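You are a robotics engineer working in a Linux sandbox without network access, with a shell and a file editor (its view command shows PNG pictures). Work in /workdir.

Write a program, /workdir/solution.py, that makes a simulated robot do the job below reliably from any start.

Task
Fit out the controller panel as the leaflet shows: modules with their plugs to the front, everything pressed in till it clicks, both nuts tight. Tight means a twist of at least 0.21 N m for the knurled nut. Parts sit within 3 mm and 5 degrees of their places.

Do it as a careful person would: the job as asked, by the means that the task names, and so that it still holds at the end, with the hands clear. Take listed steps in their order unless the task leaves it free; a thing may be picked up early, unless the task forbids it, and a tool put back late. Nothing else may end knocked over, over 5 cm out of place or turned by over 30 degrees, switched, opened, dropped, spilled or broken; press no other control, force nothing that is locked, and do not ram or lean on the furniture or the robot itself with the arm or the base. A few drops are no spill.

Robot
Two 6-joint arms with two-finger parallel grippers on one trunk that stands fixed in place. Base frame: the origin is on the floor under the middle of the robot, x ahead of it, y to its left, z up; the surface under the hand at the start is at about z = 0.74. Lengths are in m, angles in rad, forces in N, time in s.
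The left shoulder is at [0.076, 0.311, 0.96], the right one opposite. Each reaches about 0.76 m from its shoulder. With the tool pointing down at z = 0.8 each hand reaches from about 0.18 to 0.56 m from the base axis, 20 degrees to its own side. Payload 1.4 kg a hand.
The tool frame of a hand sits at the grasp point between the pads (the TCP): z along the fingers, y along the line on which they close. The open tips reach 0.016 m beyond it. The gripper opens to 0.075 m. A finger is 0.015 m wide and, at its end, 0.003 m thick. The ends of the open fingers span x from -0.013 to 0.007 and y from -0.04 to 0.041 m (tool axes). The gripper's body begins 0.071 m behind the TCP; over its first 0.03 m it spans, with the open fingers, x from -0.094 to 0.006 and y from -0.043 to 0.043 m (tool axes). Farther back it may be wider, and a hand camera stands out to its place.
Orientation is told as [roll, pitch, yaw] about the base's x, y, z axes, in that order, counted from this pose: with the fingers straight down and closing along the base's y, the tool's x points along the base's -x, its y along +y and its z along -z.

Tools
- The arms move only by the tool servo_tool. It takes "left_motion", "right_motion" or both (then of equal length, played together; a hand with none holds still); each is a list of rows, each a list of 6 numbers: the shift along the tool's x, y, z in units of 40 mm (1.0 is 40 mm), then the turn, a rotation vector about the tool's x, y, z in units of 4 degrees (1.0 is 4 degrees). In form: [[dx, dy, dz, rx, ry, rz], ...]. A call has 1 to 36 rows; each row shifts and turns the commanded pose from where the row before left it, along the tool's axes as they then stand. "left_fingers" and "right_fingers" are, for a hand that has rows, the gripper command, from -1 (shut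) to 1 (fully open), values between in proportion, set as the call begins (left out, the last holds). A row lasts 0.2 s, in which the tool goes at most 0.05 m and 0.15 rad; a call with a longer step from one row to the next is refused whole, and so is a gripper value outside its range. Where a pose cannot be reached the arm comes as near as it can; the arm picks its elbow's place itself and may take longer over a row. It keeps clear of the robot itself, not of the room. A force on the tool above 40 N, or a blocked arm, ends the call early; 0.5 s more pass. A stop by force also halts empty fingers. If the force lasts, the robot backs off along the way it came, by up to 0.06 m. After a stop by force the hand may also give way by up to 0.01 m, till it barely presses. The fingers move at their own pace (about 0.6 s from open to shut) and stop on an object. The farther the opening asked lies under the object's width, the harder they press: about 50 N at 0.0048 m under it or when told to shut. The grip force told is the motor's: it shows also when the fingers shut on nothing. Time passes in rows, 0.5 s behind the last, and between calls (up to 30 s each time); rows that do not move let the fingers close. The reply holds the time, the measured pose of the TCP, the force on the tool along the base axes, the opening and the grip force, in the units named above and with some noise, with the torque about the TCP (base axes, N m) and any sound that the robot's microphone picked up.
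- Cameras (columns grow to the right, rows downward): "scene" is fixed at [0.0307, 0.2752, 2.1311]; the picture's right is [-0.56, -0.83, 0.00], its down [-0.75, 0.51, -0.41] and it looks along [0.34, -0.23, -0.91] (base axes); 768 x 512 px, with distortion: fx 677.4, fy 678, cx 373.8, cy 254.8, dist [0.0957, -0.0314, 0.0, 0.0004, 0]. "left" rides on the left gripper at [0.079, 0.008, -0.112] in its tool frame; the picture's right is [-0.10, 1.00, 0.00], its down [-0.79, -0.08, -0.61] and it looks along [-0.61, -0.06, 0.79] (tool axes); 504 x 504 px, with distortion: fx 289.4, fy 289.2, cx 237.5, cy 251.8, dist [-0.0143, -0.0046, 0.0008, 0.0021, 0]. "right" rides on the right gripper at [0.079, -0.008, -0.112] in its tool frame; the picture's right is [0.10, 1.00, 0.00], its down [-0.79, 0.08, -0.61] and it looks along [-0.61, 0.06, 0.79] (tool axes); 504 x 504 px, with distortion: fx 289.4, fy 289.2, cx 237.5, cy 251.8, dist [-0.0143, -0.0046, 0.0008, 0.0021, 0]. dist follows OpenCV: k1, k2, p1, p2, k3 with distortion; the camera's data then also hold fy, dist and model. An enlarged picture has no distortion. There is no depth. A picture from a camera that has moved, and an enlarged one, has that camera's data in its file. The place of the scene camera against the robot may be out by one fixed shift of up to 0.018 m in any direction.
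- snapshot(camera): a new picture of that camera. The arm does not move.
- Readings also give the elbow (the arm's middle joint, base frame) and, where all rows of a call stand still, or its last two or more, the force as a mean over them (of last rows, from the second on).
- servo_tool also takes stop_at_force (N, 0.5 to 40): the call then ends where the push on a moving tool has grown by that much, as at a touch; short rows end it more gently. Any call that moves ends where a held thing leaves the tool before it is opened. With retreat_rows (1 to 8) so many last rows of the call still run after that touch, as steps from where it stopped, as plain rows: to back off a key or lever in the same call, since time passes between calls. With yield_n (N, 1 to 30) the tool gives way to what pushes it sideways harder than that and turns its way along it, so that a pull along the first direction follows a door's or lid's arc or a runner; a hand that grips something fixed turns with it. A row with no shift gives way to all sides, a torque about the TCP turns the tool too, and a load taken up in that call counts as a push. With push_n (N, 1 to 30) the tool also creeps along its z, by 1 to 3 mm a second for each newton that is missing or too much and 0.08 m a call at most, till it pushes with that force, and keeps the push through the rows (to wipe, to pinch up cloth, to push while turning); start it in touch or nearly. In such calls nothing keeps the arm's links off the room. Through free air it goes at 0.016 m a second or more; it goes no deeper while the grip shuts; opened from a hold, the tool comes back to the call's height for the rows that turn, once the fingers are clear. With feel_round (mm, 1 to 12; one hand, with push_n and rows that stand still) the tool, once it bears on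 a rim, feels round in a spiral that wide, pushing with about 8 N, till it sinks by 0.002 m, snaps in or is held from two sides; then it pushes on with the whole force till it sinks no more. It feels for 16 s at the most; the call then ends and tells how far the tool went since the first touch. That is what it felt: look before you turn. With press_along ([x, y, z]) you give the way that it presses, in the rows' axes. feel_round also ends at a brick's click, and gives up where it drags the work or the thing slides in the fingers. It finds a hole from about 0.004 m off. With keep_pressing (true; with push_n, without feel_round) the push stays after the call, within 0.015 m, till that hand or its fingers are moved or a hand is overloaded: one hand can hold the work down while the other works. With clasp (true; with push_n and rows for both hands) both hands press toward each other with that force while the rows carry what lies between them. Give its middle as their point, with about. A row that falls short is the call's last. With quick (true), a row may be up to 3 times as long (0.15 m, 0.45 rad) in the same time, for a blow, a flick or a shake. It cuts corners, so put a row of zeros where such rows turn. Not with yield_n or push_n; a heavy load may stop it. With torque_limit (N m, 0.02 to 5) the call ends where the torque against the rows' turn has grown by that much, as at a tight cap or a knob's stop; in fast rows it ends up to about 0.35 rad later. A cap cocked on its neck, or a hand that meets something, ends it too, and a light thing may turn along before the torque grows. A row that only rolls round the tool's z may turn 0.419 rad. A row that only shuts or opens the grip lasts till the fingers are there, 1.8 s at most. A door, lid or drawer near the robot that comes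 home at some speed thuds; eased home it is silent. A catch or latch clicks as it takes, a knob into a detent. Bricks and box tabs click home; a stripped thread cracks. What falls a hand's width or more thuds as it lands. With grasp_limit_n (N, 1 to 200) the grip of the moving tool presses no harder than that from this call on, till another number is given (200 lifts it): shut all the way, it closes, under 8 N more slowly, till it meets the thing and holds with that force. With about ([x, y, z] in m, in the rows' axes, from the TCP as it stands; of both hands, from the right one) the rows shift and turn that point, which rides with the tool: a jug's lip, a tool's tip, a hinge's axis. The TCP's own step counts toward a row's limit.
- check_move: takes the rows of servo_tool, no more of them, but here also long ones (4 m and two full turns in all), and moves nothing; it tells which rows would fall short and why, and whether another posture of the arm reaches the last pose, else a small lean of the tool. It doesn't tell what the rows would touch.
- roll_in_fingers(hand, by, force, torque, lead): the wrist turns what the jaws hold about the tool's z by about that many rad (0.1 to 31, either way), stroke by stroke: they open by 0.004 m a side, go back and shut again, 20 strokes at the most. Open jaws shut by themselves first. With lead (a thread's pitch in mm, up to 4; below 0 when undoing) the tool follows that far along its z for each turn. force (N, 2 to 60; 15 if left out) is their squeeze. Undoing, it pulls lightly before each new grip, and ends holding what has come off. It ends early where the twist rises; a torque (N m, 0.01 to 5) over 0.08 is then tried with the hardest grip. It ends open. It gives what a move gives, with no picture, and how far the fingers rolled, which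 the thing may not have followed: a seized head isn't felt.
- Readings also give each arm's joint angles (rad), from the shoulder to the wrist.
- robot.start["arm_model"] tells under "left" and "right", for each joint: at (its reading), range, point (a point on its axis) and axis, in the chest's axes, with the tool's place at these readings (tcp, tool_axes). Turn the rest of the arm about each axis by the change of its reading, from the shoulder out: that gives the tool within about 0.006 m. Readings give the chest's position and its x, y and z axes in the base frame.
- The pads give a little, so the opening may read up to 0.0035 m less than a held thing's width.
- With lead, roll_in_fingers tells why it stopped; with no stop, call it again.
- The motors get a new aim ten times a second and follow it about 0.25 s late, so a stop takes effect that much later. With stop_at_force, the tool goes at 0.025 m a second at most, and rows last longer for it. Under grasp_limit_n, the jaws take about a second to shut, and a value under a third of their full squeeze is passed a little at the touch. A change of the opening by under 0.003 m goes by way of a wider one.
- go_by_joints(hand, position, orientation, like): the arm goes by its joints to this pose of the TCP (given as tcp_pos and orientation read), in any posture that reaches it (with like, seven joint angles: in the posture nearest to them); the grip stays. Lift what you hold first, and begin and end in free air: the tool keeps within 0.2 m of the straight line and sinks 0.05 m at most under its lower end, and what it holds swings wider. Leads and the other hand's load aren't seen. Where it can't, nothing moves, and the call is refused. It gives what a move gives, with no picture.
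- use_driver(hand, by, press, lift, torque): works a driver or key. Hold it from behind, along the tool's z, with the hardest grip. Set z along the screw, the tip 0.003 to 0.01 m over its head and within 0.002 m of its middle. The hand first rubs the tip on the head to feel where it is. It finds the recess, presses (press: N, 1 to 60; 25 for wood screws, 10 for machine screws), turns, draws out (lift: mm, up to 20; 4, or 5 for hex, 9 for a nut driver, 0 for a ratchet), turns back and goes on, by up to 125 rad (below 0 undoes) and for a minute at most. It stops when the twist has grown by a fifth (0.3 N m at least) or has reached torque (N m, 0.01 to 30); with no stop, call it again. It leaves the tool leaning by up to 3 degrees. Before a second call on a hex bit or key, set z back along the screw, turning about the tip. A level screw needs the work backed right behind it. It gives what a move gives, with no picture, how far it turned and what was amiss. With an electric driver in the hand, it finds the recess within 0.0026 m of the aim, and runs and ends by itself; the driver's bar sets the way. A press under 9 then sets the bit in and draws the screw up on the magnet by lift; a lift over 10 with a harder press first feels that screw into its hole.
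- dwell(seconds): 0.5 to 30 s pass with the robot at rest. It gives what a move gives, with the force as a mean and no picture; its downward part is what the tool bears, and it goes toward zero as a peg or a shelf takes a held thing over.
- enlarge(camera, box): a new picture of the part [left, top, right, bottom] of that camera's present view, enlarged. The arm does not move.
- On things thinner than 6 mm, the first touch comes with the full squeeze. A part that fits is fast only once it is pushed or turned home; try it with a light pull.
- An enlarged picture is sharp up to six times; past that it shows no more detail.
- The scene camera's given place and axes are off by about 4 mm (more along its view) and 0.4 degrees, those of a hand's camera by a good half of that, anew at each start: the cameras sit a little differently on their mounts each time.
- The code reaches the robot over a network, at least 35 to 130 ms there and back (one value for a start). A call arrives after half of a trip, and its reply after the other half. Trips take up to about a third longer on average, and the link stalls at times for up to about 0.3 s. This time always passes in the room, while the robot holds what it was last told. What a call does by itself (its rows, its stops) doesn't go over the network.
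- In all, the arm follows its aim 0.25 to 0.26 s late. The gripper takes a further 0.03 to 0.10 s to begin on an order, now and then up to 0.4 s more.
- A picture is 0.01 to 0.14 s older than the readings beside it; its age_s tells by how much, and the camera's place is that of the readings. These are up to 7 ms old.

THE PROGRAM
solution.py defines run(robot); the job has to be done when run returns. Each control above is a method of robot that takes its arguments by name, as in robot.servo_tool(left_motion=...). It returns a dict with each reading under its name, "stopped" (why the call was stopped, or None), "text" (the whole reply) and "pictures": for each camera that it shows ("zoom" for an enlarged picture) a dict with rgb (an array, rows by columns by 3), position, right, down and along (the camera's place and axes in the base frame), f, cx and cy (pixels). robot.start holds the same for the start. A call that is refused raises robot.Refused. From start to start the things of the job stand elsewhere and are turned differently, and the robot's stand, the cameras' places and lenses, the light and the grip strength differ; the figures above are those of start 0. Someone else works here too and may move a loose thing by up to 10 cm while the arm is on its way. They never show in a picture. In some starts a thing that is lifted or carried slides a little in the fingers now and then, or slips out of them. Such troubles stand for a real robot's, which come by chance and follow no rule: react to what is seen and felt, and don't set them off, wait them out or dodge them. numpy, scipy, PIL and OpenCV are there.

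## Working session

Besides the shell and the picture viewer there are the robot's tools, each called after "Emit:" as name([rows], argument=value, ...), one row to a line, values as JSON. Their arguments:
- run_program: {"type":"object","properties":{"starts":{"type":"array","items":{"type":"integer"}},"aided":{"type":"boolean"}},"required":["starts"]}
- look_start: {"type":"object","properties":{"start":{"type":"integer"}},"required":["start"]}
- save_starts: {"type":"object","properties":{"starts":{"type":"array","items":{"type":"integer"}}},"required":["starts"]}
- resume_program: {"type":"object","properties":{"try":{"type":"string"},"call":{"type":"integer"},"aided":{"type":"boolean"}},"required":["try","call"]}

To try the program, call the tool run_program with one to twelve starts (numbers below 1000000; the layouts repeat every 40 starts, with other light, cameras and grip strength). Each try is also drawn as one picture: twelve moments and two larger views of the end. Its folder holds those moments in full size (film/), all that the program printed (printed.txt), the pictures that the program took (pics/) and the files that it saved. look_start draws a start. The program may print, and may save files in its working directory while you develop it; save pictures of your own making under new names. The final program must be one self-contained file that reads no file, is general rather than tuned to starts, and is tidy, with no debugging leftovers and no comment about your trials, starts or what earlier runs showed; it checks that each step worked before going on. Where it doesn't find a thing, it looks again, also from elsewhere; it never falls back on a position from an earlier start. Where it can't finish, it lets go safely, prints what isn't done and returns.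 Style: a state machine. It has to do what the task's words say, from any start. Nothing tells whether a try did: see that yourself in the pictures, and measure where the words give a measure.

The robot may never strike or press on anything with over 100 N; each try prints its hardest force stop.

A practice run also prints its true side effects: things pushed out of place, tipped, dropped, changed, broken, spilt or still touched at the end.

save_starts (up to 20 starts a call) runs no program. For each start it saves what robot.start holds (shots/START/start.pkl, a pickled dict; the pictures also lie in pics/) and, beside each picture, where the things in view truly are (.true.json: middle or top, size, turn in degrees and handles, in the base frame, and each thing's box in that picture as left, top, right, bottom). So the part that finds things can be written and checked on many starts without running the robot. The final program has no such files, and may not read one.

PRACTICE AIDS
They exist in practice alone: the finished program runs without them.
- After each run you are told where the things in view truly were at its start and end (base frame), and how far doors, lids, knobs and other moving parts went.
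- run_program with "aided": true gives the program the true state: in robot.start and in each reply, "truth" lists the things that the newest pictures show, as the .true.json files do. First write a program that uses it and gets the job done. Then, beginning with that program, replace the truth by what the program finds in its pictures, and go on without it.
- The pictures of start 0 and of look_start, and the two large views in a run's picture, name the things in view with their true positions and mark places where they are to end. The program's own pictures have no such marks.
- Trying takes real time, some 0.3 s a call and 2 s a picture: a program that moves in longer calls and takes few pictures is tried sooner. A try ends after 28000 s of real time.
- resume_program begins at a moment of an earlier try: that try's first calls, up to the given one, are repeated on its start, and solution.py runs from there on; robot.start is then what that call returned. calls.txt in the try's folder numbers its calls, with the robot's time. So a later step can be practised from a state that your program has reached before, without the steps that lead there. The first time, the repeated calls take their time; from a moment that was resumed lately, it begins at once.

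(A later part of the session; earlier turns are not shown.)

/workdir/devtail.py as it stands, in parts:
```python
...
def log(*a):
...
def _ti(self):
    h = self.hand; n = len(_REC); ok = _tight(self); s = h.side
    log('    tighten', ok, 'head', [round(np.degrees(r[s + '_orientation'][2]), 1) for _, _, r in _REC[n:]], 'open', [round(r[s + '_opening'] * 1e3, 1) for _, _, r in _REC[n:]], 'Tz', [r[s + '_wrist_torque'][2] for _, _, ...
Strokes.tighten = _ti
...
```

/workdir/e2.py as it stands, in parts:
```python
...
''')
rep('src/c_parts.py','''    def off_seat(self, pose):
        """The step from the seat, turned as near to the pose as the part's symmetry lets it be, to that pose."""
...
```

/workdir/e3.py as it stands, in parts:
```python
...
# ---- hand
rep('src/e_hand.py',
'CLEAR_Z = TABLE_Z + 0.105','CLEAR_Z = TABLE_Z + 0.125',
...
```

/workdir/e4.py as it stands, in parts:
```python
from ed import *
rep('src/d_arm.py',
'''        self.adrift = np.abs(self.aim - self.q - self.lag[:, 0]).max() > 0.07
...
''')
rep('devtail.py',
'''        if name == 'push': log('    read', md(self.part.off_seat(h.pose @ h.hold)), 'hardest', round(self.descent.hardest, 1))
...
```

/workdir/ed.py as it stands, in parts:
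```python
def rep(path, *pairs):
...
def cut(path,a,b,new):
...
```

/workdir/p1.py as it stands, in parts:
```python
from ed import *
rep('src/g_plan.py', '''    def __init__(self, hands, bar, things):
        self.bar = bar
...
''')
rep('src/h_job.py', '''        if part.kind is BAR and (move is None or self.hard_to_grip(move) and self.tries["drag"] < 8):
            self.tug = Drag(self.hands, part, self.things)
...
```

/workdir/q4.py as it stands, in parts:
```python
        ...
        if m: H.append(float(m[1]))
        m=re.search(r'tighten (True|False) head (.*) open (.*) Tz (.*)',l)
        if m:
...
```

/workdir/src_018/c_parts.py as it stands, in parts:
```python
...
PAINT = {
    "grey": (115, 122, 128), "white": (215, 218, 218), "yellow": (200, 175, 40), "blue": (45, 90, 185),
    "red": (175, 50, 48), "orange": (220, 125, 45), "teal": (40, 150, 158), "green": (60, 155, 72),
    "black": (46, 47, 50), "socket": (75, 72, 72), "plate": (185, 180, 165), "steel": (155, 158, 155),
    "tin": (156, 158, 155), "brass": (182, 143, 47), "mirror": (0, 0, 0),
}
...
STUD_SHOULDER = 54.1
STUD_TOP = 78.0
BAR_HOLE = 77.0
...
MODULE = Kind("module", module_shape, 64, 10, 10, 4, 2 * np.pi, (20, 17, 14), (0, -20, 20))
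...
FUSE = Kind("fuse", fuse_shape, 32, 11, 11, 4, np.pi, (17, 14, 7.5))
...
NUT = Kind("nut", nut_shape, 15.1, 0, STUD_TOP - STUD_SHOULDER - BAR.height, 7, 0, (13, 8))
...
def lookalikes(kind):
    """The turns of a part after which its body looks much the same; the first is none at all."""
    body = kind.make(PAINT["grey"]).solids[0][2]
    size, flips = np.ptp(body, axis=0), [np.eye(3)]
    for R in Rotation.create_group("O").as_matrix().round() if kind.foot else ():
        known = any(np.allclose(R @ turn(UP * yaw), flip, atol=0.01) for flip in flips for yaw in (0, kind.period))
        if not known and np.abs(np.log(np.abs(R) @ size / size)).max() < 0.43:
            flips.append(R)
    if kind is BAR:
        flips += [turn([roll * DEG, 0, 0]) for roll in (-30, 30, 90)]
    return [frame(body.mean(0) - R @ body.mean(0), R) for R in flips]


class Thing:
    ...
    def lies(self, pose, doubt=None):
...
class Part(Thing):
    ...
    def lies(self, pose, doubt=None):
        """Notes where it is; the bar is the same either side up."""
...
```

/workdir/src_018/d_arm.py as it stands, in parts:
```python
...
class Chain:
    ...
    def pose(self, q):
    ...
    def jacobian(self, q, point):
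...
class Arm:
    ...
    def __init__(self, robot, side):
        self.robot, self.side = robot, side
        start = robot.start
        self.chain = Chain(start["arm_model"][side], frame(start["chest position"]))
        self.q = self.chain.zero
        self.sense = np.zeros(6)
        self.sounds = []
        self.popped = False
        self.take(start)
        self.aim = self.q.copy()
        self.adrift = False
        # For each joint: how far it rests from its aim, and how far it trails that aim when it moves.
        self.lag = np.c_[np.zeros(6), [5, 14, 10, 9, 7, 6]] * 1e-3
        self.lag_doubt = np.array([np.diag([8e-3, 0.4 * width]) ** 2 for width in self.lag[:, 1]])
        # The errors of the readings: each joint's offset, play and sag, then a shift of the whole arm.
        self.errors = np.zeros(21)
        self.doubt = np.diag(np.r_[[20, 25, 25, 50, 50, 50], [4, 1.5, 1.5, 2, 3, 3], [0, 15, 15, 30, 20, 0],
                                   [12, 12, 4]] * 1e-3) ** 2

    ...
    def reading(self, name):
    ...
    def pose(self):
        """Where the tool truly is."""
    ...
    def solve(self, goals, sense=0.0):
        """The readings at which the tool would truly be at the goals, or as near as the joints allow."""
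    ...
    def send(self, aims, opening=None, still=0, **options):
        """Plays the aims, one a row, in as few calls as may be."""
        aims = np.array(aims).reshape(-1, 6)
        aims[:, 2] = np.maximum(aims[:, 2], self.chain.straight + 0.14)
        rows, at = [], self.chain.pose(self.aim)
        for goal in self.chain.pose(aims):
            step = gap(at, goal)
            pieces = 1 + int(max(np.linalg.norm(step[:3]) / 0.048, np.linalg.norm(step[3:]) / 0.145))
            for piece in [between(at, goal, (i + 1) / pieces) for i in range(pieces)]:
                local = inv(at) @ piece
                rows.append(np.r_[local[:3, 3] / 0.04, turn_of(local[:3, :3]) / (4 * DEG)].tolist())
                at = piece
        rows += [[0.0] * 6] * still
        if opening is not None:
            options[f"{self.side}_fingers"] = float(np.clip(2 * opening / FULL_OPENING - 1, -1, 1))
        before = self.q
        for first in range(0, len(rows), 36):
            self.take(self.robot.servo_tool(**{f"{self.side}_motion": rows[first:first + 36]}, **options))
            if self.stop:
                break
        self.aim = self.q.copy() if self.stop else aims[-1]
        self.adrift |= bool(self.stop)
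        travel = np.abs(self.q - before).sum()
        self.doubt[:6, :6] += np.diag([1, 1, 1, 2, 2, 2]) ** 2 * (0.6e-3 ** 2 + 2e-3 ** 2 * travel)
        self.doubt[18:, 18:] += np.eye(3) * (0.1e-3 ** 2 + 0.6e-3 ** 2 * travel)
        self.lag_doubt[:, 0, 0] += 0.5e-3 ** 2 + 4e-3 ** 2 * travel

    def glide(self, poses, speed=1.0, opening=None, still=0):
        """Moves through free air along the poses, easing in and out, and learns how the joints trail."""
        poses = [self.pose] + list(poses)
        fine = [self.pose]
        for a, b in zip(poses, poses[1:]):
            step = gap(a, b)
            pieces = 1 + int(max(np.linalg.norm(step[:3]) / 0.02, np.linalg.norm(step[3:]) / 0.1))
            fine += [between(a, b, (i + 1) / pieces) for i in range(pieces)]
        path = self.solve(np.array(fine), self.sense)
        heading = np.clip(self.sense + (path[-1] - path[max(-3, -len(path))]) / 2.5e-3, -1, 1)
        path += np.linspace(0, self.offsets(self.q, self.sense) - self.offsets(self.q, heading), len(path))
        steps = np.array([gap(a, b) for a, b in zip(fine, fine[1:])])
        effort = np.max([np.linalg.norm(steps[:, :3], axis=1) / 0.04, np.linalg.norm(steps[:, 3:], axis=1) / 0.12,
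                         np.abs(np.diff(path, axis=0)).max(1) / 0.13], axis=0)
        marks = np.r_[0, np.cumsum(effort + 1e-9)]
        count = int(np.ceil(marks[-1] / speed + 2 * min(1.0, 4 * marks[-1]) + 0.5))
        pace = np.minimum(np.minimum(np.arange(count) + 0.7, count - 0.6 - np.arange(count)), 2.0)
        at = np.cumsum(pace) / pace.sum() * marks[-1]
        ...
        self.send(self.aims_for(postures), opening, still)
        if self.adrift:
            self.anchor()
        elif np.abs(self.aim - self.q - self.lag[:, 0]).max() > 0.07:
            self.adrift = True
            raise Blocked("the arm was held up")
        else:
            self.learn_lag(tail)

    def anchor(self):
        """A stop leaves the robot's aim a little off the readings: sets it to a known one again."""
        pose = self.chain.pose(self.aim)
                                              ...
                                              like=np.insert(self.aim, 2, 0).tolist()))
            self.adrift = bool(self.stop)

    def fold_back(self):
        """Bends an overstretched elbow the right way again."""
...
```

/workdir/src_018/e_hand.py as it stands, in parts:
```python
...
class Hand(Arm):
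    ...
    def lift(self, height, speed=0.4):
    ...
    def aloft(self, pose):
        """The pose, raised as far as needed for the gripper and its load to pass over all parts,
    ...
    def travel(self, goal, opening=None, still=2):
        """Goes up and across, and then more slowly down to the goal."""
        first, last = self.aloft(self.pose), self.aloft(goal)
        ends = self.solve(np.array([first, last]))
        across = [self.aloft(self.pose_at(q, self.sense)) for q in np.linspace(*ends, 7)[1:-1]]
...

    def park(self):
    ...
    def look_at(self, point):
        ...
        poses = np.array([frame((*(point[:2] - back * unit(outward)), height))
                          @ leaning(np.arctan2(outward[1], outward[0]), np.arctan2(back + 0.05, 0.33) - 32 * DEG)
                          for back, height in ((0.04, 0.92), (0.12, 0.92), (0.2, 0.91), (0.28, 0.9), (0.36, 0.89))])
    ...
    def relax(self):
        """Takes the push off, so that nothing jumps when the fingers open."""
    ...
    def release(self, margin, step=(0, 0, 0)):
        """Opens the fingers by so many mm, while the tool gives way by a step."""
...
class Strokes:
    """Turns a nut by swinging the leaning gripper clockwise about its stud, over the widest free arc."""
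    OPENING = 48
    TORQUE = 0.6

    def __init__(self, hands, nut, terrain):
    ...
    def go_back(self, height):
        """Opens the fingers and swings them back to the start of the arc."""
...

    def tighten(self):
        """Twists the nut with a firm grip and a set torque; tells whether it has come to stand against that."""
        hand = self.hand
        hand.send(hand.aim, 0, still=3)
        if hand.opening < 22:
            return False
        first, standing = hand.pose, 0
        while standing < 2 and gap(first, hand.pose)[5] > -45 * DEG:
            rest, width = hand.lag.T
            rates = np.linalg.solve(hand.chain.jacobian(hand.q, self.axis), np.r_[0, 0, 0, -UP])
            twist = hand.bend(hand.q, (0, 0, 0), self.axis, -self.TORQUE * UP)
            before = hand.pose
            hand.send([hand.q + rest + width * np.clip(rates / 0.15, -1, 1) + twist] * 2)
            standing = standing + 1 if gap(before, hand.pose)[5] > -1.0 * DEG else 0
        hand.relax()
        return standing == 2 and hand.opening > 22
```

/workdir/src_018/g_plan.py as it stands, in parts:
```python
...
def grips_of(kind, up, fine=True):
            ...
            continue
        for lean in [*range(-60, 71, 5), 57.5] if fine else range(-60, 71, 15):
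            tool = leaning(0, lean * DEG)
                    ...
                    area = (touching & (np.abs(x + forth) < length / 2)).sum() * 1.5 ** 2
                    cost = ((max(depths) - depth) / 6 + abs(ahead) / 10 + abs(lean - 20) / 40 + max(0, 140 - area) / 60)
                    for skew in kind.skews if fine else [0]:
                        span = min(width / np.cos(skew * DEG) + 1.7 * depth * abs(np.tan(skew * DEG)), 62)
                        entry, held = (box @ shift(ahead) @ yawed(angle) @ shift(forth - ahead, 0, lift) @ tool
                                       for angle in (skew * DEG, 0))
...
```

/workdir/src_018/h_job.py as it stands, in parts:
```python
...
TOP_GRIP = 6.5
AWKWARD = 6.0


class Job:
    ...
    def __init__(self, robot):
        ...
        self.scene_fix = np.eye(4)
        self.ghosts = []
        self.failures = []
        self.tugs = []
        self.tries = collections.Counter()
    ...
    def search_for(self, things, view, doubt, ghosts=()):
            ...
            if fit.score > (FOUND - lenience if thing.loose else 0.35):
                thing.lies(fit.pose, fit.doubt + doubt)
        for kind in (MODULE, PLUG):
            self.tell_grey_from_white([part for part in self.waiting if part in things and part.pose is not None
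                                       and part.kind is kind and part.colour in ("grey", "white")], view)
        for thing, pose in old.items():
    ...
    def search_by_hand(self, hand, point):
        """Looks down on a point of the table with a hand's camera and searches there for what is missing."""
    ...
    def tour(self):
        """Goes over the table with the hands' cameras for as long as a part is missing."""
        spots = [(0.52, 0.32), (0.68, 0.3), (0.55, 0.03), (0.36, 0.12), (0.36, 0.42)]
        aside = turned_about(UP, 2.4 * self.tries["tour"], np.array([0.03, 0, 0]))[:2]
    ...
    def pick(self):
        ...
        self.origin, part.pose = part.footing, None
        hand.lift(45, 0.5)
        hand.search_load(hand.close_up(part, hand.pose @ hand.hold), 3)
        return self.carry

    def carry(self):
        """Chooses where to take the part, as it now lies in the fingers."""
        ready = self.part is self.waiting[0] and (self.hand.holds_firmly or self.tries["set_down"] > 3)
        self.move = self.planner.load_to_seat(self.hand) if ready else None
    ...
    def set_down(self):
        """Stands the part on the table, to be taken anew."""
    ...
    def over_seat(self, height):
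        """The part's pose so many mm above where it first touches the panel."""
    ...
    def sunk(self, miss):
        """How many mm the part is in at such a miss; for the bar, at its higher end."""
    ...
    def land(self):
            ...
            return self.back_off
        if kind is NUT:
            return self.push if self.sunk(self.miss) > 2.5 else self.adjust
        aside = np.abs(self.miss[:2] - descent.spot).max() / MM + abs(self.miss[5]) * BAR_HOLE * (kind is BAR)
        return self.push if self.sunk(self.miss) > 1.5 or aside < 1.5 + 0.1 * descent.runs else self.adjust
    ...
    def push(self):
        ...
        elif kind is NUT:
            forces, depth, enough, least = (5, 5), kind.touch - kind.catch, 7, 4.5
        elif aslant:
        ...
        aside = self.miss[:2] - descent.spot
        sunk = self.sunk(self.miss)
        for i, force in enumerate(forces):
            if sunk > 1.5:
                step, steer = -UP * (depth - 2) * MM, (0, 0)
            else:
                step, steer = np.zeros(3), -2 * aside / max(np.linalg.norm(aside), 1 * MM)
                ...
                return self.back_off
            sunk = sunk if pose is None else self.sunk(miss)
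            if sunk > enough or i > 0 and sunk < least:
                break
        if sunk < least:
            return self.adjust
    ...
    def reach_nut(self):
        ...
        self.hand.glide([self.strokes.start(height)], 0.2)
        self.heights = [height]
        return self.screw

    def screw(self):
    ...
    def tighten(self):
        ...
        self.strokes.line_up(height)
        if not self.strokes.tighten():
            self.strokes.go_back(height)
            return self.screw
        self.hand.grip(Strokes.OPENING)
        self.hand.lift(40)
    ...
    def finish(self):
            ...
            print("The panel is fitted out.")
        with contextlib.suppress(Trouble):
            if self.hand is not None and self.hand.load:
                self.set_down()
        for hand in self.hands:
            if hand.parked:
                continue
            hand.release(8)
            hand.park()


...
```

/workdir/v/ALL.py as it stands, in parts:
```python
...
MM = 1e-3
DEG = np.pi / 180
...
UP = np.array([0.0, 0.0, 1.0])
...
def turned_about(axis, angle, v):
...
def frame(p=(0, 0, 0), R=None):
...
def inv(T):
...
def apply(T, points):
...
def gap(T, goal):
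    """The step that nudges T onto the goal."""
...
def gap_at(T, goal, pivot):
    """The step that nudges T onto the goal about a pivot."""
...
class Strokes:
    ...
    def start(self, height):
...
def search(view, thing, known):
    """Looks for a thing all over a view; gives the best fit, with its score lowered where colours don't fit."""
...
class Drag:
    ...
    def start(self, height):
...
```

```bash
cd /workdir && grep -n "" runs/018_start12/log.txt | sed -n '/== hover brass nut/,+22p' | head -30 | cut -c1-200; python ov.py 018_start12 435 436 474 475 483 484 s.8 n3
```

```text
1120:[847 1684s] == hover brass nut
1121:[849 1688s]    fit#361 brass nut 0.95/45 d [ 0.1 -0.2 -0.2 -0.1  0.4 -0.1] prior [2.  1.5 2.  4.  4.  4. ] post [1.2 0.3 1.  1.4 1.2 4. ] 0.0s
1122:[849 1688s]    fit#362 panel 0.79/677 d [-1.4  1.6 -1.8  0.4 -0.1  0.1] prior [3.5 3.7 2.2 0.6 0.6 0.8] post [0.2 0.2 0.3 0.1 0.1 0.1] 0.8s
1123:[851 1690s]    fit#363 panel 0.83/518 d [-0.9  1.1  1.6  0.1  0.1  0.1] prior [0.9 0.8 0.8 0.2 0.2 0.2] post [0.2 0.1 0.2 0.1 0.1 0. ] 0.1s
1124:[851 1690s]    fit#364 brass nut 0.99/86 d [ 0.1  0.2  0.   0.1 -0.4 -0.7] prior [1.  1.5 1.  2.  2.  2. ] post [0.5 0.1 0.4 0.4 0.4 1.8] 0.0s
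1125:[851 1690s] == land brass nut
1126:[853 1694s]    fit#365 panel 0.88/386 d [-1.5 -0.1 -1.5 -0.1  0.3 -0. ] prior [2.  2.  2.  0.6 0.6 0.6] post [0.2 0.1 0.2 0.1 0.1 0.1] 0.1s
1127:[853 1694s]    fit#366 brass nut 0.98/103 d [ 0.   0.  -0.  -0.1  0.  -0.8] prior [1.  1.5 1.  2.  2.  2. ] post [0.4 0.1 0.3 0.4 0.4 1.7] 0.0s
1128:[853 1694s]     in place [ 1.6 -1.9 15.  -0.  -0.5 -0. ]
1129:[853 1694s]     miss [ 1.6 -1.9 -0.9 -0.  -0.5 -1.2] F [-5.   1.4  5.5]
1130:[853 1694s] == adjust brass nut
1131:[853 1694s] == land brass nut
1132:[855 1697s]    fit#367 panel 0.88/391 d [-1.4  0.2 -1.5 -0.   0.4 -0.1] prior [2.  2.  2.  0.6 0.6 0.6] post [0.2 0.1 0.2 0.1 0.1 0.1] 0.1s
1133:[855 1697s]    fit#368 brass nut 0.98/104 d [-0.   0.   0.   0.   0.1 -0.3] prior [1.  1.5 1.  2.  2.  2. ] post [0.4 0.1 0.3 0.4 0.4 1.7] 0.0s
1134:[855 1697s]     in place [ 0.9 -1.3 15.  -0.1 -0.  -0. ]
1135:[855 1697s]     miss [ 0.9 -1.3 -0.9 -0.1 -0.  -0.5] F [-1.3 -0.8  3.8]
1136:[855 1697s] == adjust brass nut
1137:[855 1697s] == land brass nut
1138:[857 1700s]    fit#369 panel 0.88/370 d [-1.5  0.2 -2.1  0.   0.4  0. ] prior [2.  2.  2.  0.6 0.6 0.6] post [0.2 0.1 0.2 0.1 0.1 0.1] 0.1s
1139:[857 1700s]    fit#370 brass nut 0.99/106 d [-0.1  0.   0.1  0.1  0.2 -0.1] prior [1.  1.5 1.  2.  2.  2. ] post [0.4 0.1 0.3 0.4 0.3 1.7] 0.0s
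1140:[857 1700s]     in place [-0.5 -0.4 15.   0.   0.2 -0. ]
1141:[857 1700s]     miss [-0.5 -0.4 -0.9  0.   0.2 -0.2] F [-2.3  0.8  4.2]
1142:[857 1700s] == adjust brass nut
1198:[877 1733s] == hover brass nut
1199:[879 1735s]    fit#389 brass nut 0.93/43 d [ 0.1 -0.2 -0.2 -0.2  0.2 -0.1] prior [2.  1.5 2.  4.  4.  4. ] post [1.3 0.4 1.  1.4 1.3 4. ] 0.0s
1200:[879 1735s]    fit#390 panel 0.77/690 d [ 0.4 -0.  -2.1  0.1 -0.1  0.1] prior [2.  1.9 1.7 0.3 0.4 0.4] post [0.2 0.2 0.3 0.1 0.1 0.1] 0.4s
1201:[881 1737s]    fit#391 panel 0.84/472 d [-0.2 -0.2  1.  -0.1  0.   0. ] prior [0.8 0.7 0.7 0.2 0.2 0.2] post [0.2 0.1 0.2 0.1 0.1 0. ] 0.1s
1202:[881 1737s]    fit#392 brass nut 0.97/93 d [-0.1  0.2  0.1  0.3 -0.5  0. ] prior [1.  1.5 1.  2.  2.  2. ] post [0.5 0.1 0.4 0.4 0.4 1.8] 0.0s
1203:[881 1737s] == land brass nut
1204:[883 1740s]    fit#393 panel 0.88/385 d [-1.1 -0.  -0.2  0.1  0.4 -0. ] prior [2.  2.  2.  0.6 0.6 0.6] post [0.2 0.1 0.2 0.1 0.1 0.1] 0.1s
```

View /workdir/v/a.png

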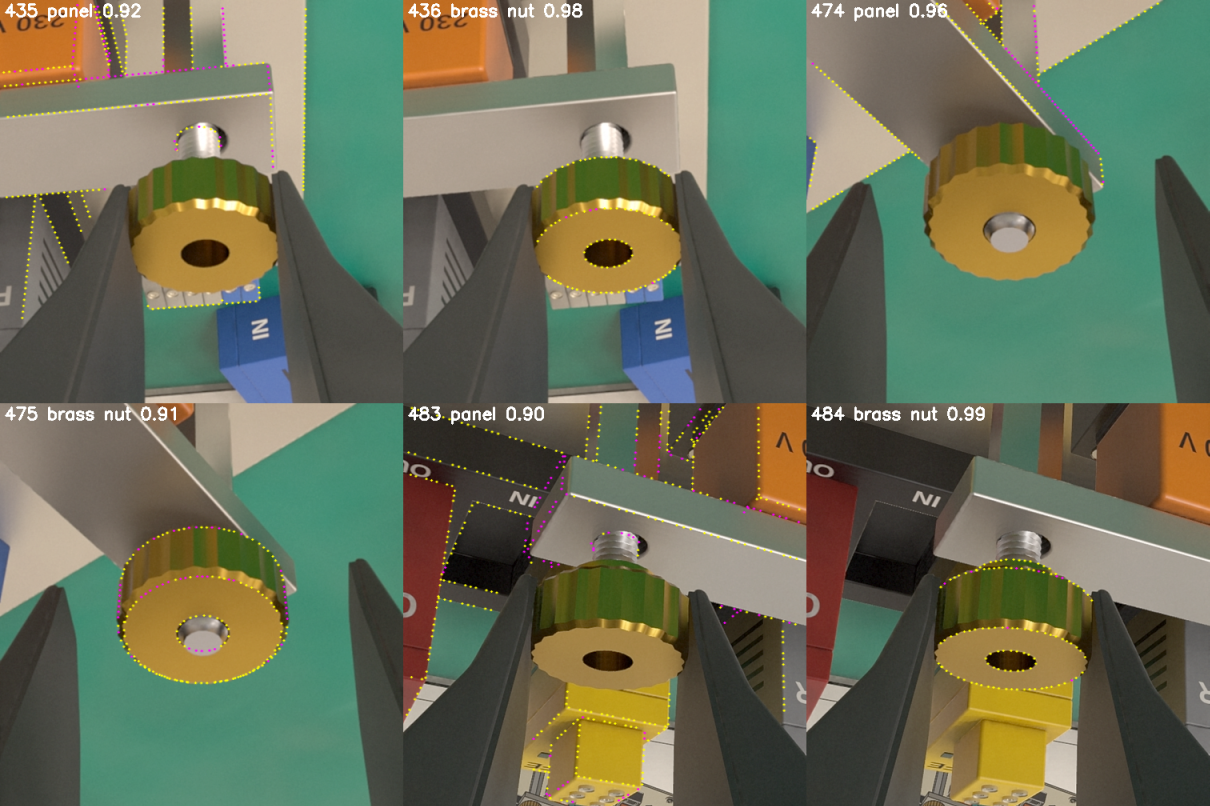

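```bash
cd /workdir && ls runs/018_start9 runs/018_start9/film | head -40; tail -c 2500 runs/018_start9/printed.txt; grep -h "miss" runs/018_start*/log.txt -B8 | grep -A8 "land tin bar" | grep " miss" | awk '{print $0}' | cut -c1-80 | head -20
```

```text
runs/018_start9:
calls.txt
film
film.png
log.txt
pics
printed.txt
rec.pkl
solution.py

runs/018_start9/film:
00_0s.png
01_55s.png
02_97s.png
03_156s.png
04_243s.png
05_376s.png
06_519s.png
07_716s.png
08_884s.png
09_1100s.png
10_1289s.png
11_1543s.png
reach_nut: the arm was held up
screw: out of reach
screw: out of reach
screw: out of reach
screw: out of reach
The panel is fitted out.
[539 802s]     miss [ 3.5 -2.1  5.2  0.6 -0.7  0. ] F [ 1.1 -0.3  4.1]
[541 806s]     miss [-1.3 -0.6 -0.  -0.6  0.6  0.2] F [-6.3 -2.8  2.3]
[611 921s]     miss [ 2.3 -2.3  1.2  0.1 -0.5 -0.3] F [-3.5 -1.7  4.8]
[613 924s]     miss [-0.4 -0.7 -9.5 -0.8  0.3 -0.2] F [-5.  -2.9  0.5]
[556 832s]     miss [-1.5  1.7 -0.1  0.8 -0.1  0.7] F [-5.  -3.7  3.7]
[558 836s]     miss [ -0.9   0.  -10.   -0.6   0.2   0.1] F [-0.2  0.8  1.4]
[814 1623s]     miss [ -0.4   0.2 -12.7  -0.3   0.3   0.4] F [-5.  -1.6  0.6]
[526 733s]     miss [ 1.6 -1.7  0.8  0.3 -0.1 -0.3] F [-1.6 -1.9  5.4]
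[528 736s]     miss [-0.5  0.2 -9.9 -0.4 -0.1  0.3] F [4.  2.9 1. ]
[520 772s]     miss [-0.8  0.8 -3.9 -0.1  0.1  0.6] F [-3.2 -2.6  1.5]
[519 739s]     miss [ 2.3  0.2  1.1  0.  -0.5  0.1] F [2.8 0.6 7.8]
[521 742s]     miss [-0.2 -1.   1.   0.  -0.2 -0. ] F [ 2.8 -0.2  4.9]
[549 831s]     miss [ 2.6 -1.2  1.   0.1 -0.6 -0. ] F [-4.1 -3.2  5.3]
[551 834s]     miss [-0.9 -0.3 -9.7 -0.6  0.2  0.2] F [-1.   0.2  0.5]
[520 770s]     miss [ 1.9 -3.1  1.3  0.2 -0.5 -0.2] F [ 0.5 -0.2  5.2]
[522 774s]     miss [-1.  -0.2 -8.1 -0.4  0.   0.1] F [-3.3 -3.   2.1]
[545 810s]     miss [-0.7  0.5 -8.5  0.1  0.1  0.4] F [1.1 0.5 2. ]
[551 822s]     miss [-0.6  0.1 -9.3  0.5  0.2  0.1] F [-2.1 -0.8  1.3]
[557 834s]     miss [-0.5  0.3 -9.2  0.2  0.2  0.1] F [2.9 1.4 2.4]
[563 845s]     miss [-0.6  0.  -9.8  0.2 -0.   0.1] F [-6.  -1.7  2. ]
```

```bash
cd /workdir && cat > q10.py <<'EOF'
import re,glob,sys,numpy as np
# last measured off-seat of modules/plugs, with the pushes
kind=sys.argv[2]
for f in sorted(glob.glob(f'runs/{sys.argv[1]}_start*/log.txt'),key=lambda f:int(re.search(r'start(\d+)',f)[1])):
    cur=None; out=[]; P=[]; last=None
    for l in open(f):
        m=re.search(r'== (\w+) (.*)',l)
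        if m:
            cur=m[2]
            if kind in cur and m[1]=='fitted':
                out.append(f"{cur[:2]}[{' '.join(P)}]"+('' if last is None else f"({last[0]:.1f},{last[1]:.1f},{last[2]:.1f}|{last[3]:.1f},{last[4]:.1f})")); P=[]; last=None
        if cur and kind in cur:
            m=re.search(r'pressed (.) lean (\d+) asked (\d+)',l)
            if m: P.append((m[1]+m[2]+':' if not P else '')+m[3])
            m=re.search(r'off seat \[(.*?)\]',l)
            if m: last=np.array(m[1].split(),float)
    print(f.split('/')[1][9:],' '.join(out)[:900])
EOF
python q10.py 018 module; python q10.py 018 plug
```

```text
0 gr[l40:16](0.2,0.0,0.4|0.5,-0.3) wh[l70:7 16](0.8,-0.3,-0.5|2.3,0.9) ye[l50:7 16 20](2.6,-0.7,-0.7|2.7,-0.3) bl[l55:7 16](0.8,-0.4,-0.5|1.7,0.1) re[r40:7 16](0.2,-0.3,-0.1|0.8,0.3)
1 gr[l35:16](-0.9,0.1,0.8|0.5,0.4) wh[l40:7 16](-0.4,0.1,0.6|0.8,-0.3) ye[l45:7 16](-0.1,0.1,0.4|1.3,-0.3) bl[l49:7 16](1.6,-0.9,-1.1|0.9,-0.1) re[l53:7 16](0.7,-0.9,-1.1|1.8,1.5)
4 gr[l40:16](-0.6,-0.1,0.4|0.0,-0.4) wh[l46:7 16](1.6,-0.9,-0.6|2.0,-0.4) ye[l50:7 16](1.9,-0.8,-0.8|1.5,-0.4) bl[l51:7 16](0.5,-0.1,0.1|1.4,0.2) re[l56:7 16](1.9,-1.2,-1.3|1.6,1.0)
5 gr[l35:16](-1.0,-0.0,0.8|0.5,0.3) wh[l40:7 16](-0.0,0.3,-0.3|3.1,1.0) ye[l45:7 16](1.0,-0.8,-0.8|2.0,-0.0) bl[l49:7 16](-0.2,-0.2,0.6|0.7,-0.8) re[l56:7 16](0.9,-1.4,-2.1|0.9,1.8)
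7 gr[l40:16](-0.3,0.1,0.4|0.2,-0.4) wh[l65:7 16](1.1,-0.8,0.0|2.6,-0.0) ye[l44:7 16](1.3,-0.9,-0.9|1.3,-0.3) bl[l53:7 16](2.1,-1.1,-0.8|2.8,0.1) re[l56:7 8 16](0.9,-1.3,-2.1|1.3,1.8)
8 gr[l34:16](-0.8,0.1,0.8|0.1,-0.4) wh[l50:7 16](-0.2,0.2,0.6|1.8,-0.1) ye[l45:7 16](0.4,-0.5,-0.5|1.2,-0.2) bl[l51:7 8 16](1.2,-0.7,-0.9|1.4,-0.1) re[l54:7 16](1.5,-0.7,0.3|1.3,-1.2)
9 gr[l35:16](-0.5,0.1,0.7|0.8,-0.4) wh[l62:7 8 16](1.6,-0.9,0.2|0.4,1.6) ye[l45:7 16](1.3,-0.8,-0.8|1.7,-0.4) bl[l53:7 8 16 20 24](1.8,-0.6,0.4|1.9,-1.7) re[l53:7 16 20](1.0,-0.5,0.3|0.2,-1.1)
11 gr[l35:16](-0.5,0.0,0.7|1.0,-0.4) wh[l40:7 16](-0.4,0.2,0.8|3.8,0.1) ye[l44:7 16](1.7,-1.1,-1.1|2.3,-0.1) bl[l45:7 16](0.4,-0.3,0.6|1.2,-0.7) re[l54:7 16](0.2,-0.4,-0.2|0.3,-0.3)
12 gr[l35:16](-0.8,0.1,0.7|-0.2,-0.3) ye[l40:16](-0.7,-0.1,0.6|-0.7,0.3) re[r44:16](-0.2,-0.1,0.5|-0.5,0.4)
13 gr[l35:16](-0.6,0.2,0.8|1.3,-0.2) wh[l41:7 16](-0.7,0.4,1.0|1.2,0.3) ye[l45:7 16](2.2,-1.2,-1.3|1.9,0.1) bl[l44:7 16](0.7,-0.4,0.1|2.8,0.1) re[l54:7 16](0.8,-0.7,-0.4|2.3,0.1)
14 gr[l35:16](-0.6,0.0,0.9|0.7,-0.0) wh[l64:7 8 16](1.1,-0.3,-0.1|2.2,-0.1) ye[l45:7 16](-0.6,0.2,1.1|3.4,-0.4) bl[l59:7 16](0.8,-0.5,-0.2|0.9,-0.0) re[r40:7 16](0.2,-0.1,0.2|1.7,-0.4)
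16 gr[l35:16](-0.3,0.1,0.8|1.2,-0.2) wh[l58:7 16](2.3,-0.9,-0.5|2.1,-0.1) ye[l46:7 16](1.4,-0.8,-0.9|2.7,-0.3) bl[l49:7 16](0.9,-0.5,-0.6|2.0,-0.5) re[l54:7 16](0.6,-0.7,-0.4|1.6,-0.1)
0 gr[l41:16 20 16](-1.6,-2.0,1.4|1.0,0.0) wh[l45:16](-0.1,0.4,0.1|0.5,0.1) ye[l45:16](0.6,0.1,-0.3|-0.6,0.1) bl[l52:16](1.1,-0.1,-0.1|-0.2,0.2) re[l56:16](0.6,-0.2,-3.6|-0.5,1.8)
1 gr[l36:16 20 16](-1.8,-0.4,1.9|0.2,-1.7) wh[l36:16](1.1,-0.0,0.4|-0.1,-4.3) ye[l41:16](0.9,-0.1,-0.7|-0.3,0.1) bl[l45:16](1.5,0.0,-0.4|-0.4,-0.5) re[l49:16](1.8,-0.0,-0.4|0.5,0.2)
4 gr[l35:16](-0.7,0.3,0.4|-0.1,-0.7) wh[l40:16](0.2,-0.1,-0.2|-0.2,0.5) ye[l47:16](-0.0,0.2,-0.0|-0.1,-0.2) bl[l50:16](1.0,0.1,-0.6|-0.1,0.9) re[l54:16](1.0,0.1,-0.0|0.2,0.9)
5 gr[l35:16](-0.2,-0.1,0.3|0.1,0.1) wh[l35:16](-0.6,0.2,0.3|-0.1,0.6) ye[l41:16](0.9,-0.2,-0.7|-0.6,0.1) bl[l44:16](1.4,0.0,-0.6|-0.2,0.3) re[l54:16](0.8,0.1,0.8|-0.5,-1.7)
7 gr[l35:16](-1.4,-0.1,1.3|1.3,-1.3) wh[l40:16](-0.2,-3.1,-0.1|1.9,1.0) ye[l45:16](0.3,-0.1,-0.5|-0.4,0.3) bl[l50:16](1.1,-0.1,-0.5|-0.1,0.9) re[l55:16](0.6,-0.0,0.1|0.0,0.9)
8 gr[l36:16](0.7,0.2,0.2|0.1,-1.8) wh[l36:16](0.4,-0.0,-0.2|0.3,-1.3) ye[l41:16](0.9,0.0,-0.7|-0.0,-0.0) bl[l44:16](1.1,-0.0,-0.4|-0.2,1.2) re[l50:16](0.9,0.1,-0.2|0.3,1.1)
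9 gr[l35:16 20 16](-1.0,0.0,1.6|0.4,-1.8) wh[l36:16](0.7,-2.8,-1.2|0.4,1.5) ye[l42:16](0.3,0.0,-0.2|-0.6,0.4) bl[l48:16](0.9,0.0,-0.5|-0.2,-1.0) re[l54:16](0.7,0.0,0.8|0.5,-2.1)
11 gr[l35:16](0.1,-1.2,0.5|1.6,-1.3) wh[l35:16](-0.3,-0.4,0.2|0.0,0.5) ye[l44:16](0.1,0.0,-0.0|0.8,-1.9) bl[l46:16](0.1,0.1,-0.5|-0.3,0.4) re[l50:16](1.0,0.1,0.0|-1.5,0.8)
12 gr[l60:16 16 20 24 16 20 16 20 16 20](-0.8,0.2,1.0|-0.0,0.7) ye[l41:16](0.5,-0.2,-0.3|-1.0,0.3) re[l50:16](0.3,0.1,0.1|-0.4,0.8)
13 gr[l30:16](0.5,0.3,0.4|-0.3,-2.1) wh[l36:16 20 16](1.5,-1.5,-1.2|0.7,-1.5) ye[l42:16](1.3,0.1,-0.8|-0.1,-0.3) bl[l45:16](0.5,0.1,0.8|0.2,-1.4) re[l49:16](0.6,0.1,0.1|-0.7,0.6)
14 gr[l36:16](0.2,0.0,-0.2|0.7,0.8) wh[l41:16](0.2,-0.0,-0.3|0.6,0.2) ye[l42:16](1.2,-0.1,-0.6|-0.0,0.5) bl[l45:16](0.8,0.2,-0.3|-0.8,-0.1) re[l50:16](1.4,-0.0,0.2|0.4,-0.3)
16 gr[l36:16](-0.7,0.1,1.5|0.9,-1.9) wh[l36:16](0.5,-3.0,-0.6|0.5,0.4) ye[l42:16](0.7,0.1,-0.6|-0.4,-0.5) bl[l45:16](1.0,0.2,-0.4|0.2,0.3) re[l51:16](0.4,0.0,0.6|-0.4,-0.7)
```

```bash
cd /workdir && awk '/== hover blue module/,/== fitted red module/' runs/018_start9/log.txt | grep -v "fit#" | cut -c1-170 | head -70
```

```text
[136 186s] == hover blue module
[141 195s] == land blue module
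[143 198s]     in place [-0.1 -0.2  8.8  5.8 -0.2 -0.3]
[143 198s]     miss [-0.1 -0.2 -1.2 -0.2 -0.2 -0.3] F [-5.3  3.6  2. ]
[143 198s] == push blue module
[144 201s]     pressed l lean 53 asked 7.0 step [0. 0. 0.] got [ 5.6 -5.1 -1.8] moved [ 0.4 -0.  -1.2  0.1  0.   0.1]
[145 201s]     in place [ 0.1 -0.2  7.2  5.7 -0.3 -0.4]
[146 206s]     pressed l lean 53 asked 8.0 step [-0. -0. -4.] got [ 7.9 -6.5 -2.5] moved [-0.1  0.6 -1.6  0.1 -0.1  0.2]
[147 206s]     in place [ 0.4 -0.2  6.1  5.8 -0.6 -0.2]
[147 206s]     read [-0.7  0.2  3.9  6.  -0.4 -0.2]
[147 206s] == regrip blue module
[159 217s]     regripped 27.0 depth 4.6 miss [-2.8  0.2 -5.2  6.6  4.9  0.2]
[159 217s] == push blue module
[160 221s]     pressed l lean 53 asked 16.0 step [-0. -0. -8.] got [ 2.5 -1.2 -2.5] moved [-6.6  7.9 -7.7 -5.4 -4.7 -0.8]
[161 221s]     in place [-1.2  0.1  0.3  0.8 -1.5 -0.6]
[162 227s]     pressed l lean 58 asked 20.0 step [-0. -0. -8.] got [ 4.5 -3.3 -2.4] moved [ 0.6  0.8 -0.2 -0.5  0.   0.1]
[163 227s]     in place [-1.6 -0.  -0.4  0.2 -0.5 -0.6]
[164 230s]    >> servo_tool stopped in row 11 (left hand): the arm was blocked; the commanded pose is now the measured one heard: snap | stopped in row 11 (left hand): th
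[164 230s]     TROUBLE stopped in row 11 (left hand): the arm was blocked; the commanded pose is now the measured one
[164 230s]     pressed l lean 58 asked 24.0 step [-0. -0. -8.] got [-1.9 -0.1  3.6] moved [-0.3 -1.3  0.7 -0.9 -1.1 -0.2]
[164 230s]     read [-1.7 -1.7 -4.  -0.6 -1.1 -0.9]
[165 230s]     in place [-0.5 -0.3 -0.4 -0.7 -1.4 -0.7]
[165 230s] == let_go blue module
[169 236s] == check blue module
[170 236s]     off seat [ 1.8 -0.6  0.4  1.9 -1.7 -0.5]
[170 236s] == fitted blue module
[170 236s]     errors ('l', array([  3.,   5., -10.,  43.,  -6., -11.]), array([ 25., -10.,  -6.])) ('r', array([-4.,  1.,  6., -3., 14., 36.]), array([ 14., -11.,   1.])
[170 236s] == choose blue module
[170 236s] == plan red module
[170 236s]     red module left lean 55 from -11 to -0 tip [ 6.  0. 47.] skew 0 seat dz 6 cost 4.3
[170 236s] == approach red module
[173 242s] == pick red module
[179 249s]     opening 27.6 hold vs plan [ 2.2  1.2  3.5  1.3 -1.1  0.1]
[179 249s] == carry red module
[179 249s]     red module left lean 54 to -0 tip [ 4. -0. 43.] skew 0 seat dz 6 cost 4.1
[179 249s] == hover red module
[184 258s] == land red module
[186 261s]     in place [-0.  -0.1  8.2  6.  -0.  -0.1]
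[186 261s]     miss [-0.  -0.1 -1.8  0.  -0.  -0.1] F [-9.4  6.2  3.2]
[186 261s] == push red module
[187 265s]     pressed l lean 53 asked 7.0 step [-0. -0. -4.] got [ 1.  -1.1 -2.6] moved [ 0.5  0.  -2.2  0.4  0.  -0.3]
[188 265s]     in place [ 0.  -0.1  6.2  6.5  0.1 -0.3]
[188 265s]     read [-0.9 -0.   3.8  6.6  0.1 -0.4]
[188 265s] == regrip red module
[200 275s]     regripped 27.0 depth 6.6 miss [-0.7 -0.2 -5.4  6.1  3.   0.1]
[200 275s] == push red module
[201 278s]     pressed l lean 54 asked 16.0 step [-0. -0. -8.] got [ 2.4 -1.3 -1.8] moved [-4.9  6.7 -7.1 -4.9 -3.3 -0.6]
[202 278s]     in place [-0.3 -0.3  0.8  1.4 -0.4 -0.2]
[203 284s]    >> servo_tool None heard: snap
[203 284s]     pressed l lean 57 asked 20.0 step [-0. -0. -8.] got [ 9.2 -8.2 -1.8] moved [ 0.8  1.   0.1 -0.8  0.2 -0.1]
[203 284s]     read [-1.   0.2 -2.5  0.4  0.1 -0.6]
[204 284s]     in place [-0.2 -0.4  0.3  0.5  0.1 -0.5]
[204 284s] == let_go red module
[207 289s] == check red module
[208 289s]     off seat [ 1.  -0.5  0.3  0.2 -1.1 -0.3]
[208 289s] == fitted red module
```

```bash
cd /workdir && sed -n 1,125p src/a_geo.py | grep -n -A6 -E "^def (gap_at|gap|leaning|nudged|upward_axis)" | head -70; grep -n "corners" src/b_vis.py | head
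```

```text
69:def leaning(yaw, lean):
70-    """Tool turn with the closing line level and the tips leaning away from the camera."""
71-    return frame(R=turn(UP * yaw) @ turn([0, -lean, 0]) @ TOOL_DOWN)
72-
73-
74-def inv(T):
75-    return frame(-T[:3, :3].T @ T[:3, 3], T[:3, :3].T)
--
82:def nudged(T, step, pivot=None):
83-    """T shifted by step[:3] and turned by step[3:] about the pivot (outer axes)."""
84-    pivot = T[:3, 3] if pivot is None else pivot
85-    R = turn(step[3:])
86-    return frame(pivot + step[:3] + R @ (T[:3, 3] - pivot), R @ T[:3, :3])
87-
88-
89:def gap(T, goal):
90-    """The step that nudges T onto the goal."""
91-    return np.r_[goal[:3, 3] - T[:3, 3], turn_of(goal[:3, :3] @ T[:3, :3].T)]
92-
93-
94:def gap_at(T, goal, pivot):
95-    """The step that nudges T onto the goal about a pivot."""
96-    return np.r_[apply(goal @ inv(T), pivot) - pivot, gap(T, goal)[3:]]
97-
98-
99-def between(T, goal, share):
100-    return nudged(T, gap(T, goal) * share)
--
115:def upward_axis(T):
116-    axis = np.abs(T[2, :3]).argmax()
117-    return tuple(np.eye(3)[axis] * np.sign(T[2, axis]))
118-
119-
120-def wrapped(angle, period=2 * np.pi):
121-    return (angle + period / 2) % period - period / 2
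54:        both.solids = self.solids + [(normals @ R.T, offsets + normals @ R.T @ pose[:3, 3], apply(pose, corners))
55:                                     for normals, offsets, corners in other.solids]
69:    def corners(self):
76:        for _, _, corners in self.solids:
77:            spacing = np.clip(np.linalg.norm(np.ptp(corners, axis=0)) / 14, 3 * MM, 9 * MM)
79:            points = (shares @ corners[ConvexHull(corners).simplices]).reshape(-1, 3)
81:            skin += [corners, points[np.unique(cells, axis=0, return_index=True)[1]]]
99:        return max([0.0] + [corners[:, 2].max() for normals, offsets, corners in self.solids
```

```bash
cd /workdir && python - <<'EOF'
from ed import *
rep('src/c_parts.py', 'STUD_TOP = 78.0', 'STUD_TOP = 79.0')
# --- arms: anchoring, held up
rep('src/d_arm.py',
 '''        self.adrift = False
''', '''        self.adrift, self.rows = False, 0
''',
 '''        self.adrift |= bool(self.stop)
''', '''        self.adrift |= bool(self.stop)
        self.rows += len(rows)
''',
 '''        if self.adrift:
            self.anchor()
        elif np.abs(self.aim - self.q - self.lag[:, 0]).max() > 0.07:
''', '''        due = self.aim - self.lag[:, 0]
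        behind = np.linalg.norm(gap(self.chain.pose(self.q), self.chain.pose(due)).reshape(2, 3), axis=1)
        if self.adrift:
            self.anchor()
        elif np.abs(due - self.q).max() > 0.07 and (behind > (15 * MM, 3.5 * DEG)).any():
''',
 '''"""A stop leaves the robot's aim a little off the readings: sets it to a known one again."""''',
 '''"""After a stop or many rows the robot's aim is a little off: sets it to a known one again."""''',
 '''            self.adrift = bool(self.stop)

''', '''            self.adrift, self.rows = bool(self.stop), 0

''')
rep('src/e_hand.py',
 '''        first, last = self.aloft(self.pose), self.aloft(goal)
''', '''        self.adrift |= self.rows > 400 and not self.load
        first, last = self.aloft(self.pose), self.aloft(goal)
''',
 '0.33) - 32 * DEG)', '0.33) - 25 * DEG)',
 '''    TORQUE = 0.6
''', '''    FIRM = 0.55
''')
cut('src/e_hand.py', '    def tighten(self):', None, '''    def tighten(self):
        """Twists the nut ever harder with the full grip; gives the twist that it has stood twice running."""
        hand = self.hand
        hand.send(hand.aim, 0, still=3)
        first, asked, twists = hand.pose, 0.6, [0.0, 0.0]
        while min(twists[-2:]) < self.FIRM and len(twists) < 30 and gap(first, hand.pose)[5] > -45 * DEG:
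            if hand.opening < 22:
                return 0.0
            rest, width = hand.lag.T
            rates = np.linalg.solve(hand.chain.jacobian(hand.q, self.axis), np.r_[0, 0, 0, -UP])
            bend = hand.bend(hand.q, (0, 0, 0), self.axis, -asked * UP)
            before = hand.pose
            hand.send([hand.q + rest + width * np.clip(rates / 0.15, -1, 1) + bend] * 2)
            lever = hand.pose[:3, 3] - self.axis
            twists.append((hand.reading("wrist_torque") + np.cross(lever, hand.reading("wrist_force")))[2])
            if_stalled = twists[-1] - 15 * gap(before, hand.pose)[5]
            asked = min(asked + min(0.75 - twists[-1], 1.2 - if_stalled, 0.2), 1.5)
        hand.relax()
        return min(twists[-2:])
''')
# --- grips along a lying part's length
cut('src/g_plan.py', '    body = kind.make(PAINT["grey"]).solids[0][2]\n    level', '        for lean in [*range(-60', '''    shape = kind.make(PAINT["grey"])
    rows = []
    for heading in np.arange(0, 360, 90 if kind is not NUT else 15 if fine else 360) * DEG:
        forward = turned_about(np.array(up), heading, np.roll(up, 1))
        endwise = bool(kind.foot) and abs(np.cross(up, forward)[2]) > 0.5
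        body = shape.corners if endwise else shape.solids[0][2]
        box = frame((body.min(0) + body.max(0)) / 2, np.c_[forward, np.cross(up, forward), up])
        length, width, height = np.ptp(apply(inv(box), body), axis=0) / MM
        depths = [depth for depth in kind.depths if depth < height + 6] or [height - 1]
        if width > 65:
            continue
''')
rep('src/g_plan.py',
 '''                    cost = ((max(depths) - depth) / 6 + abs(ahead) / 10 + abs(lean - 20) / 40 + max(0, 140 - area) / 60)
                    for skew in kind.skews if fine else [0]:
                        span = min(width / np.cos(skew * DEG) + 1.7 * depth * abs(np.tan(skew * DEG)), 62)
''', '''                    cost = (max(depths) - depth) / 6 + abs(ahead) / 10 + abs(lean - 20) / 40 + max(0, 140 - area) / 60
                    cost += endwise * (1.5 if kind is FUSE else 0.5)
                    for skew in np.array(kind.skews if fine else [0]) / (1 + endwise):
                        span = width / np.cos(skew * DEG) + 1.7 * depth * abs(np.tan(skew * DEG))
                        span = min(span, max(width, 62))
''')
rep('src/h_job.py',
 '''        self.ghosts = []
''', '''        self.ghosts = []
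        self.hunches = {}
''',
 '''                thing.lies(fit.pose, fit.doubt + doubt)
        for kind''', '''                thing.lies(fit.pose, fit.doubt + doubt)
            elif fit.score > 0.35:
                self.hunches[thing] = fit.pose[:2, 3]
        for kind''',
 '''        """Goes over the table with the hands' cameras for as long as a part is missing."""
''', '''        """Goes over the table with the hands' cameras while a part is missing; first to where it seemed to show."""
        for part in self.waiting:
            spot = self.hunches.pop(part, None)
            if part.pose is None and spot is not None:
                self.search_by_hand(self.hands[int(spot[1] < 0)], spot)
''',
 '''        hand.lift(45, 0.5)
''', '''        hand.lift(45, 0.5)
        if hand.reading("finger_force") < 15:
            part.pose = self.origin
            hand.release(12)
            hand.lift(25)
            return self.look_around
''',
 '''        if kind is NUT:
            return self.push if self.sunk(self.miss) > 2.5 else self.adjust
''', '''        if kind is NUT and self.sunk(self.miss) > 5:
            return self.push
        if kind is NUT:
            # It rests on the stud, so what height it seems to have is an error along the line of sight.
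            sight = pose[:3, 3] - (self.hand.pose @ self.hand.mount)[:3, 3]
            self.miss[:2] -= sight[:2] / min(sight[2], -np.linalg.norm(sight[:2])) * np.clip(self.miss[2], -2 * MM, MM)
            return self.adjust
''',
 'kind.touch - kind.catch, 7, 4.5', 'kind.touch - kind.catch, 7.5, 5.5',
 '''        sunk = self.sunk(self.miss)
        for i, force in enumerate(forces):
            if sunk > 1.5:
                step, steer = -UP * (depth - 2) * MM, (0, 0)
''', '''        sunk, righting = self.sunk(self.miss), np.zeros(2)
        for i, force in enumerate(forces):
            if sunk > 1.5:
                step, steer = np.r_[righting, (2 - depth) * MM], (0, 0)
''',
 '''            sunk = sunk if pose is None else self.sunk(miss)
''', '''            sunk = sunk if pose is None else self.sunk(miss)
            if kind is MODULE and pose is not None and not aslant:
                righting = np.clip(2 * gap_at(pose, self.over_seat(0), hand.pose[:3, 3])[:2], -6 * MM, 6 * MM)
''',
 '''        self.heights = [height]
        return self.screw
''', '''        self.heights = [height]
        return self.tighten if height < 1.5 and self.tries["screw"] > 8 else self.screw
''',
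 '''        if not self.strokes.tighten():
            self.strokes.go_back(height)
            return self.screw
''', '''        twist = self.strokes.tighten()
        if twist < max(Strokes.FIRM - 0.05 * (self.tries["tighten"] - 1), TIGHT + TWIST_DOUBT):
            self.strokes.go_back(height)
            return self.screw
        print(f"A nut stands a twist that reads {twist:.2f} N m.")
''',
 '''AWKWARD = 6.0
''', '''AWKWARD = 6.0
TIGHT, TWIST_DOUBT = 0.21, 0.2
''',
 '''        with contextlib.suppress(Trouble):
            if self.hand is not None and self.hand.load:
                self.set_down()
        for hand in self.hands:
            if hand.parked:
                continue
            hand.release(8)
            hand.park()
''', '''        with contextlib.suppress(Trouble, self.robot.Refused):
            if self.hand is not None and self.hand.load:
                self.set_down()
        for hand, _ in itertools.product(self.hands, range(3)):
            with contextlib.suppress(Trouble, self.robot.Refused):
                if not hand.parked:
                    hand.release(8)
                    hand.park()
''')
rep('devtail.py', '''log('    tighten', ok, 'head',''', '''log('    tighten', round(ok, 2), 'head',''')
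EOF
sed -i "s/tighten (True|False) head/tighten (-?[\\\\d.]+) head/" q4.py; grep -n "tighten" q4.py; cat fake.py | head -30; cat plan_keep.py | head -5
```

```text
7:        m=re.search(r'tighten (-?[\d.]+) head (.*) open (.*) Tz (.*)',l)
"""A crude stand-in robot (no physics, start pictures only) to catch programming errors before a real try."""
import pickle,json,sys,os,numpy as np,copy
os.makedirs('/tmp/fake',exist_ok=True)
d=pickle.load(open('/workdir/shots/0/start.pkl','rb'));d['truth']=json.load(open('/workdir/shots/0/pics/000_scene.true.json'))['things']
g={};exec(compile(open('/workdir/solution.py').read().replace("open('log.txt'","open('/tmp/fake/log.txt'"),'solution.py','exec'),g);os.chdir('/tmp/fake')
from scipy.spatial.transform import Rotation as Rot
class Robot:
    class Refused(Exception): pass
    def __init__(s):
        s.start=d;s.r={k:v for k,v in d.items()};s.A={h:g['Arm'](s,h) for h in ('left','right')};s.T={h:a.chain.pose(a.q) for h,a in s.A.items()}
    def reply(s,p={}):
        s.r['pictures']=p;s.r['text']='';return dict(s.r)
    def servo_tool(s,**k):
        for h,a in s.A.items():
            rows=k.get(h+'_motion',[]);assert len(rows)<=36
            for r in rows:
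                r=np.array(r);assert np.linalg.norm(r[:3])*.04<=.05 and np.linalg.norm(r[3:])*4*np.pi/180<=.15
                s.T[h]=s.T[h]@g['frame'](r[:3]*.04,g['turn'](r[3:]*4*np.pi/180));s.r['t']+=.2
            a.q=a.chain.inverse(s.T[h])
            if rows and a.chain.slack(a.q)<-.1: print('unreachable',h,a.chain.slack(a.q))
            s.r[h+'_tcp_pos']=s.T[h][:3,3];s.r[h+'_orientation']=Rot.from_matrix(s.T[h][:3,:3]@g['TOOL_DOWN']).as_euler('xyz');s.r[h+'_joint angles']=np.insert(a.q,2,0)
            if h+'_fingers' in k: s.r[h+'_opening']=max(.0375*(k[h+'_fingers']+1),J[0].move.width*1e-3 if J[0].move else 0)
        s.r['t']+=.6
        return s.reply()
    def snapshot(s,camera): return s.reply({camera:dict(d['pictures'][camera])})
    def enlarge(s,camera,box): return s.reply({'zoom':dict(d['pictures'][camera])})
g['SEEN']=-1
_f=g['_find']
def ff(pictures,shape,guess,doubt,pivot,others=(),**k):
    if len(sys.argv)>1:_f(pictures,shape,guess,doubt,pivot,others,**k)
_M = list(range(10)); _R = list(range(10, 17)); _B = [17, 18, 19]
_PLAN = {0: _M, 1: _B, 10: _B, 12: _B, 17: _B, 18: _B, 6: _B, 7: _B, 19: _B}
_CRACK = {7, 12, 18}
```

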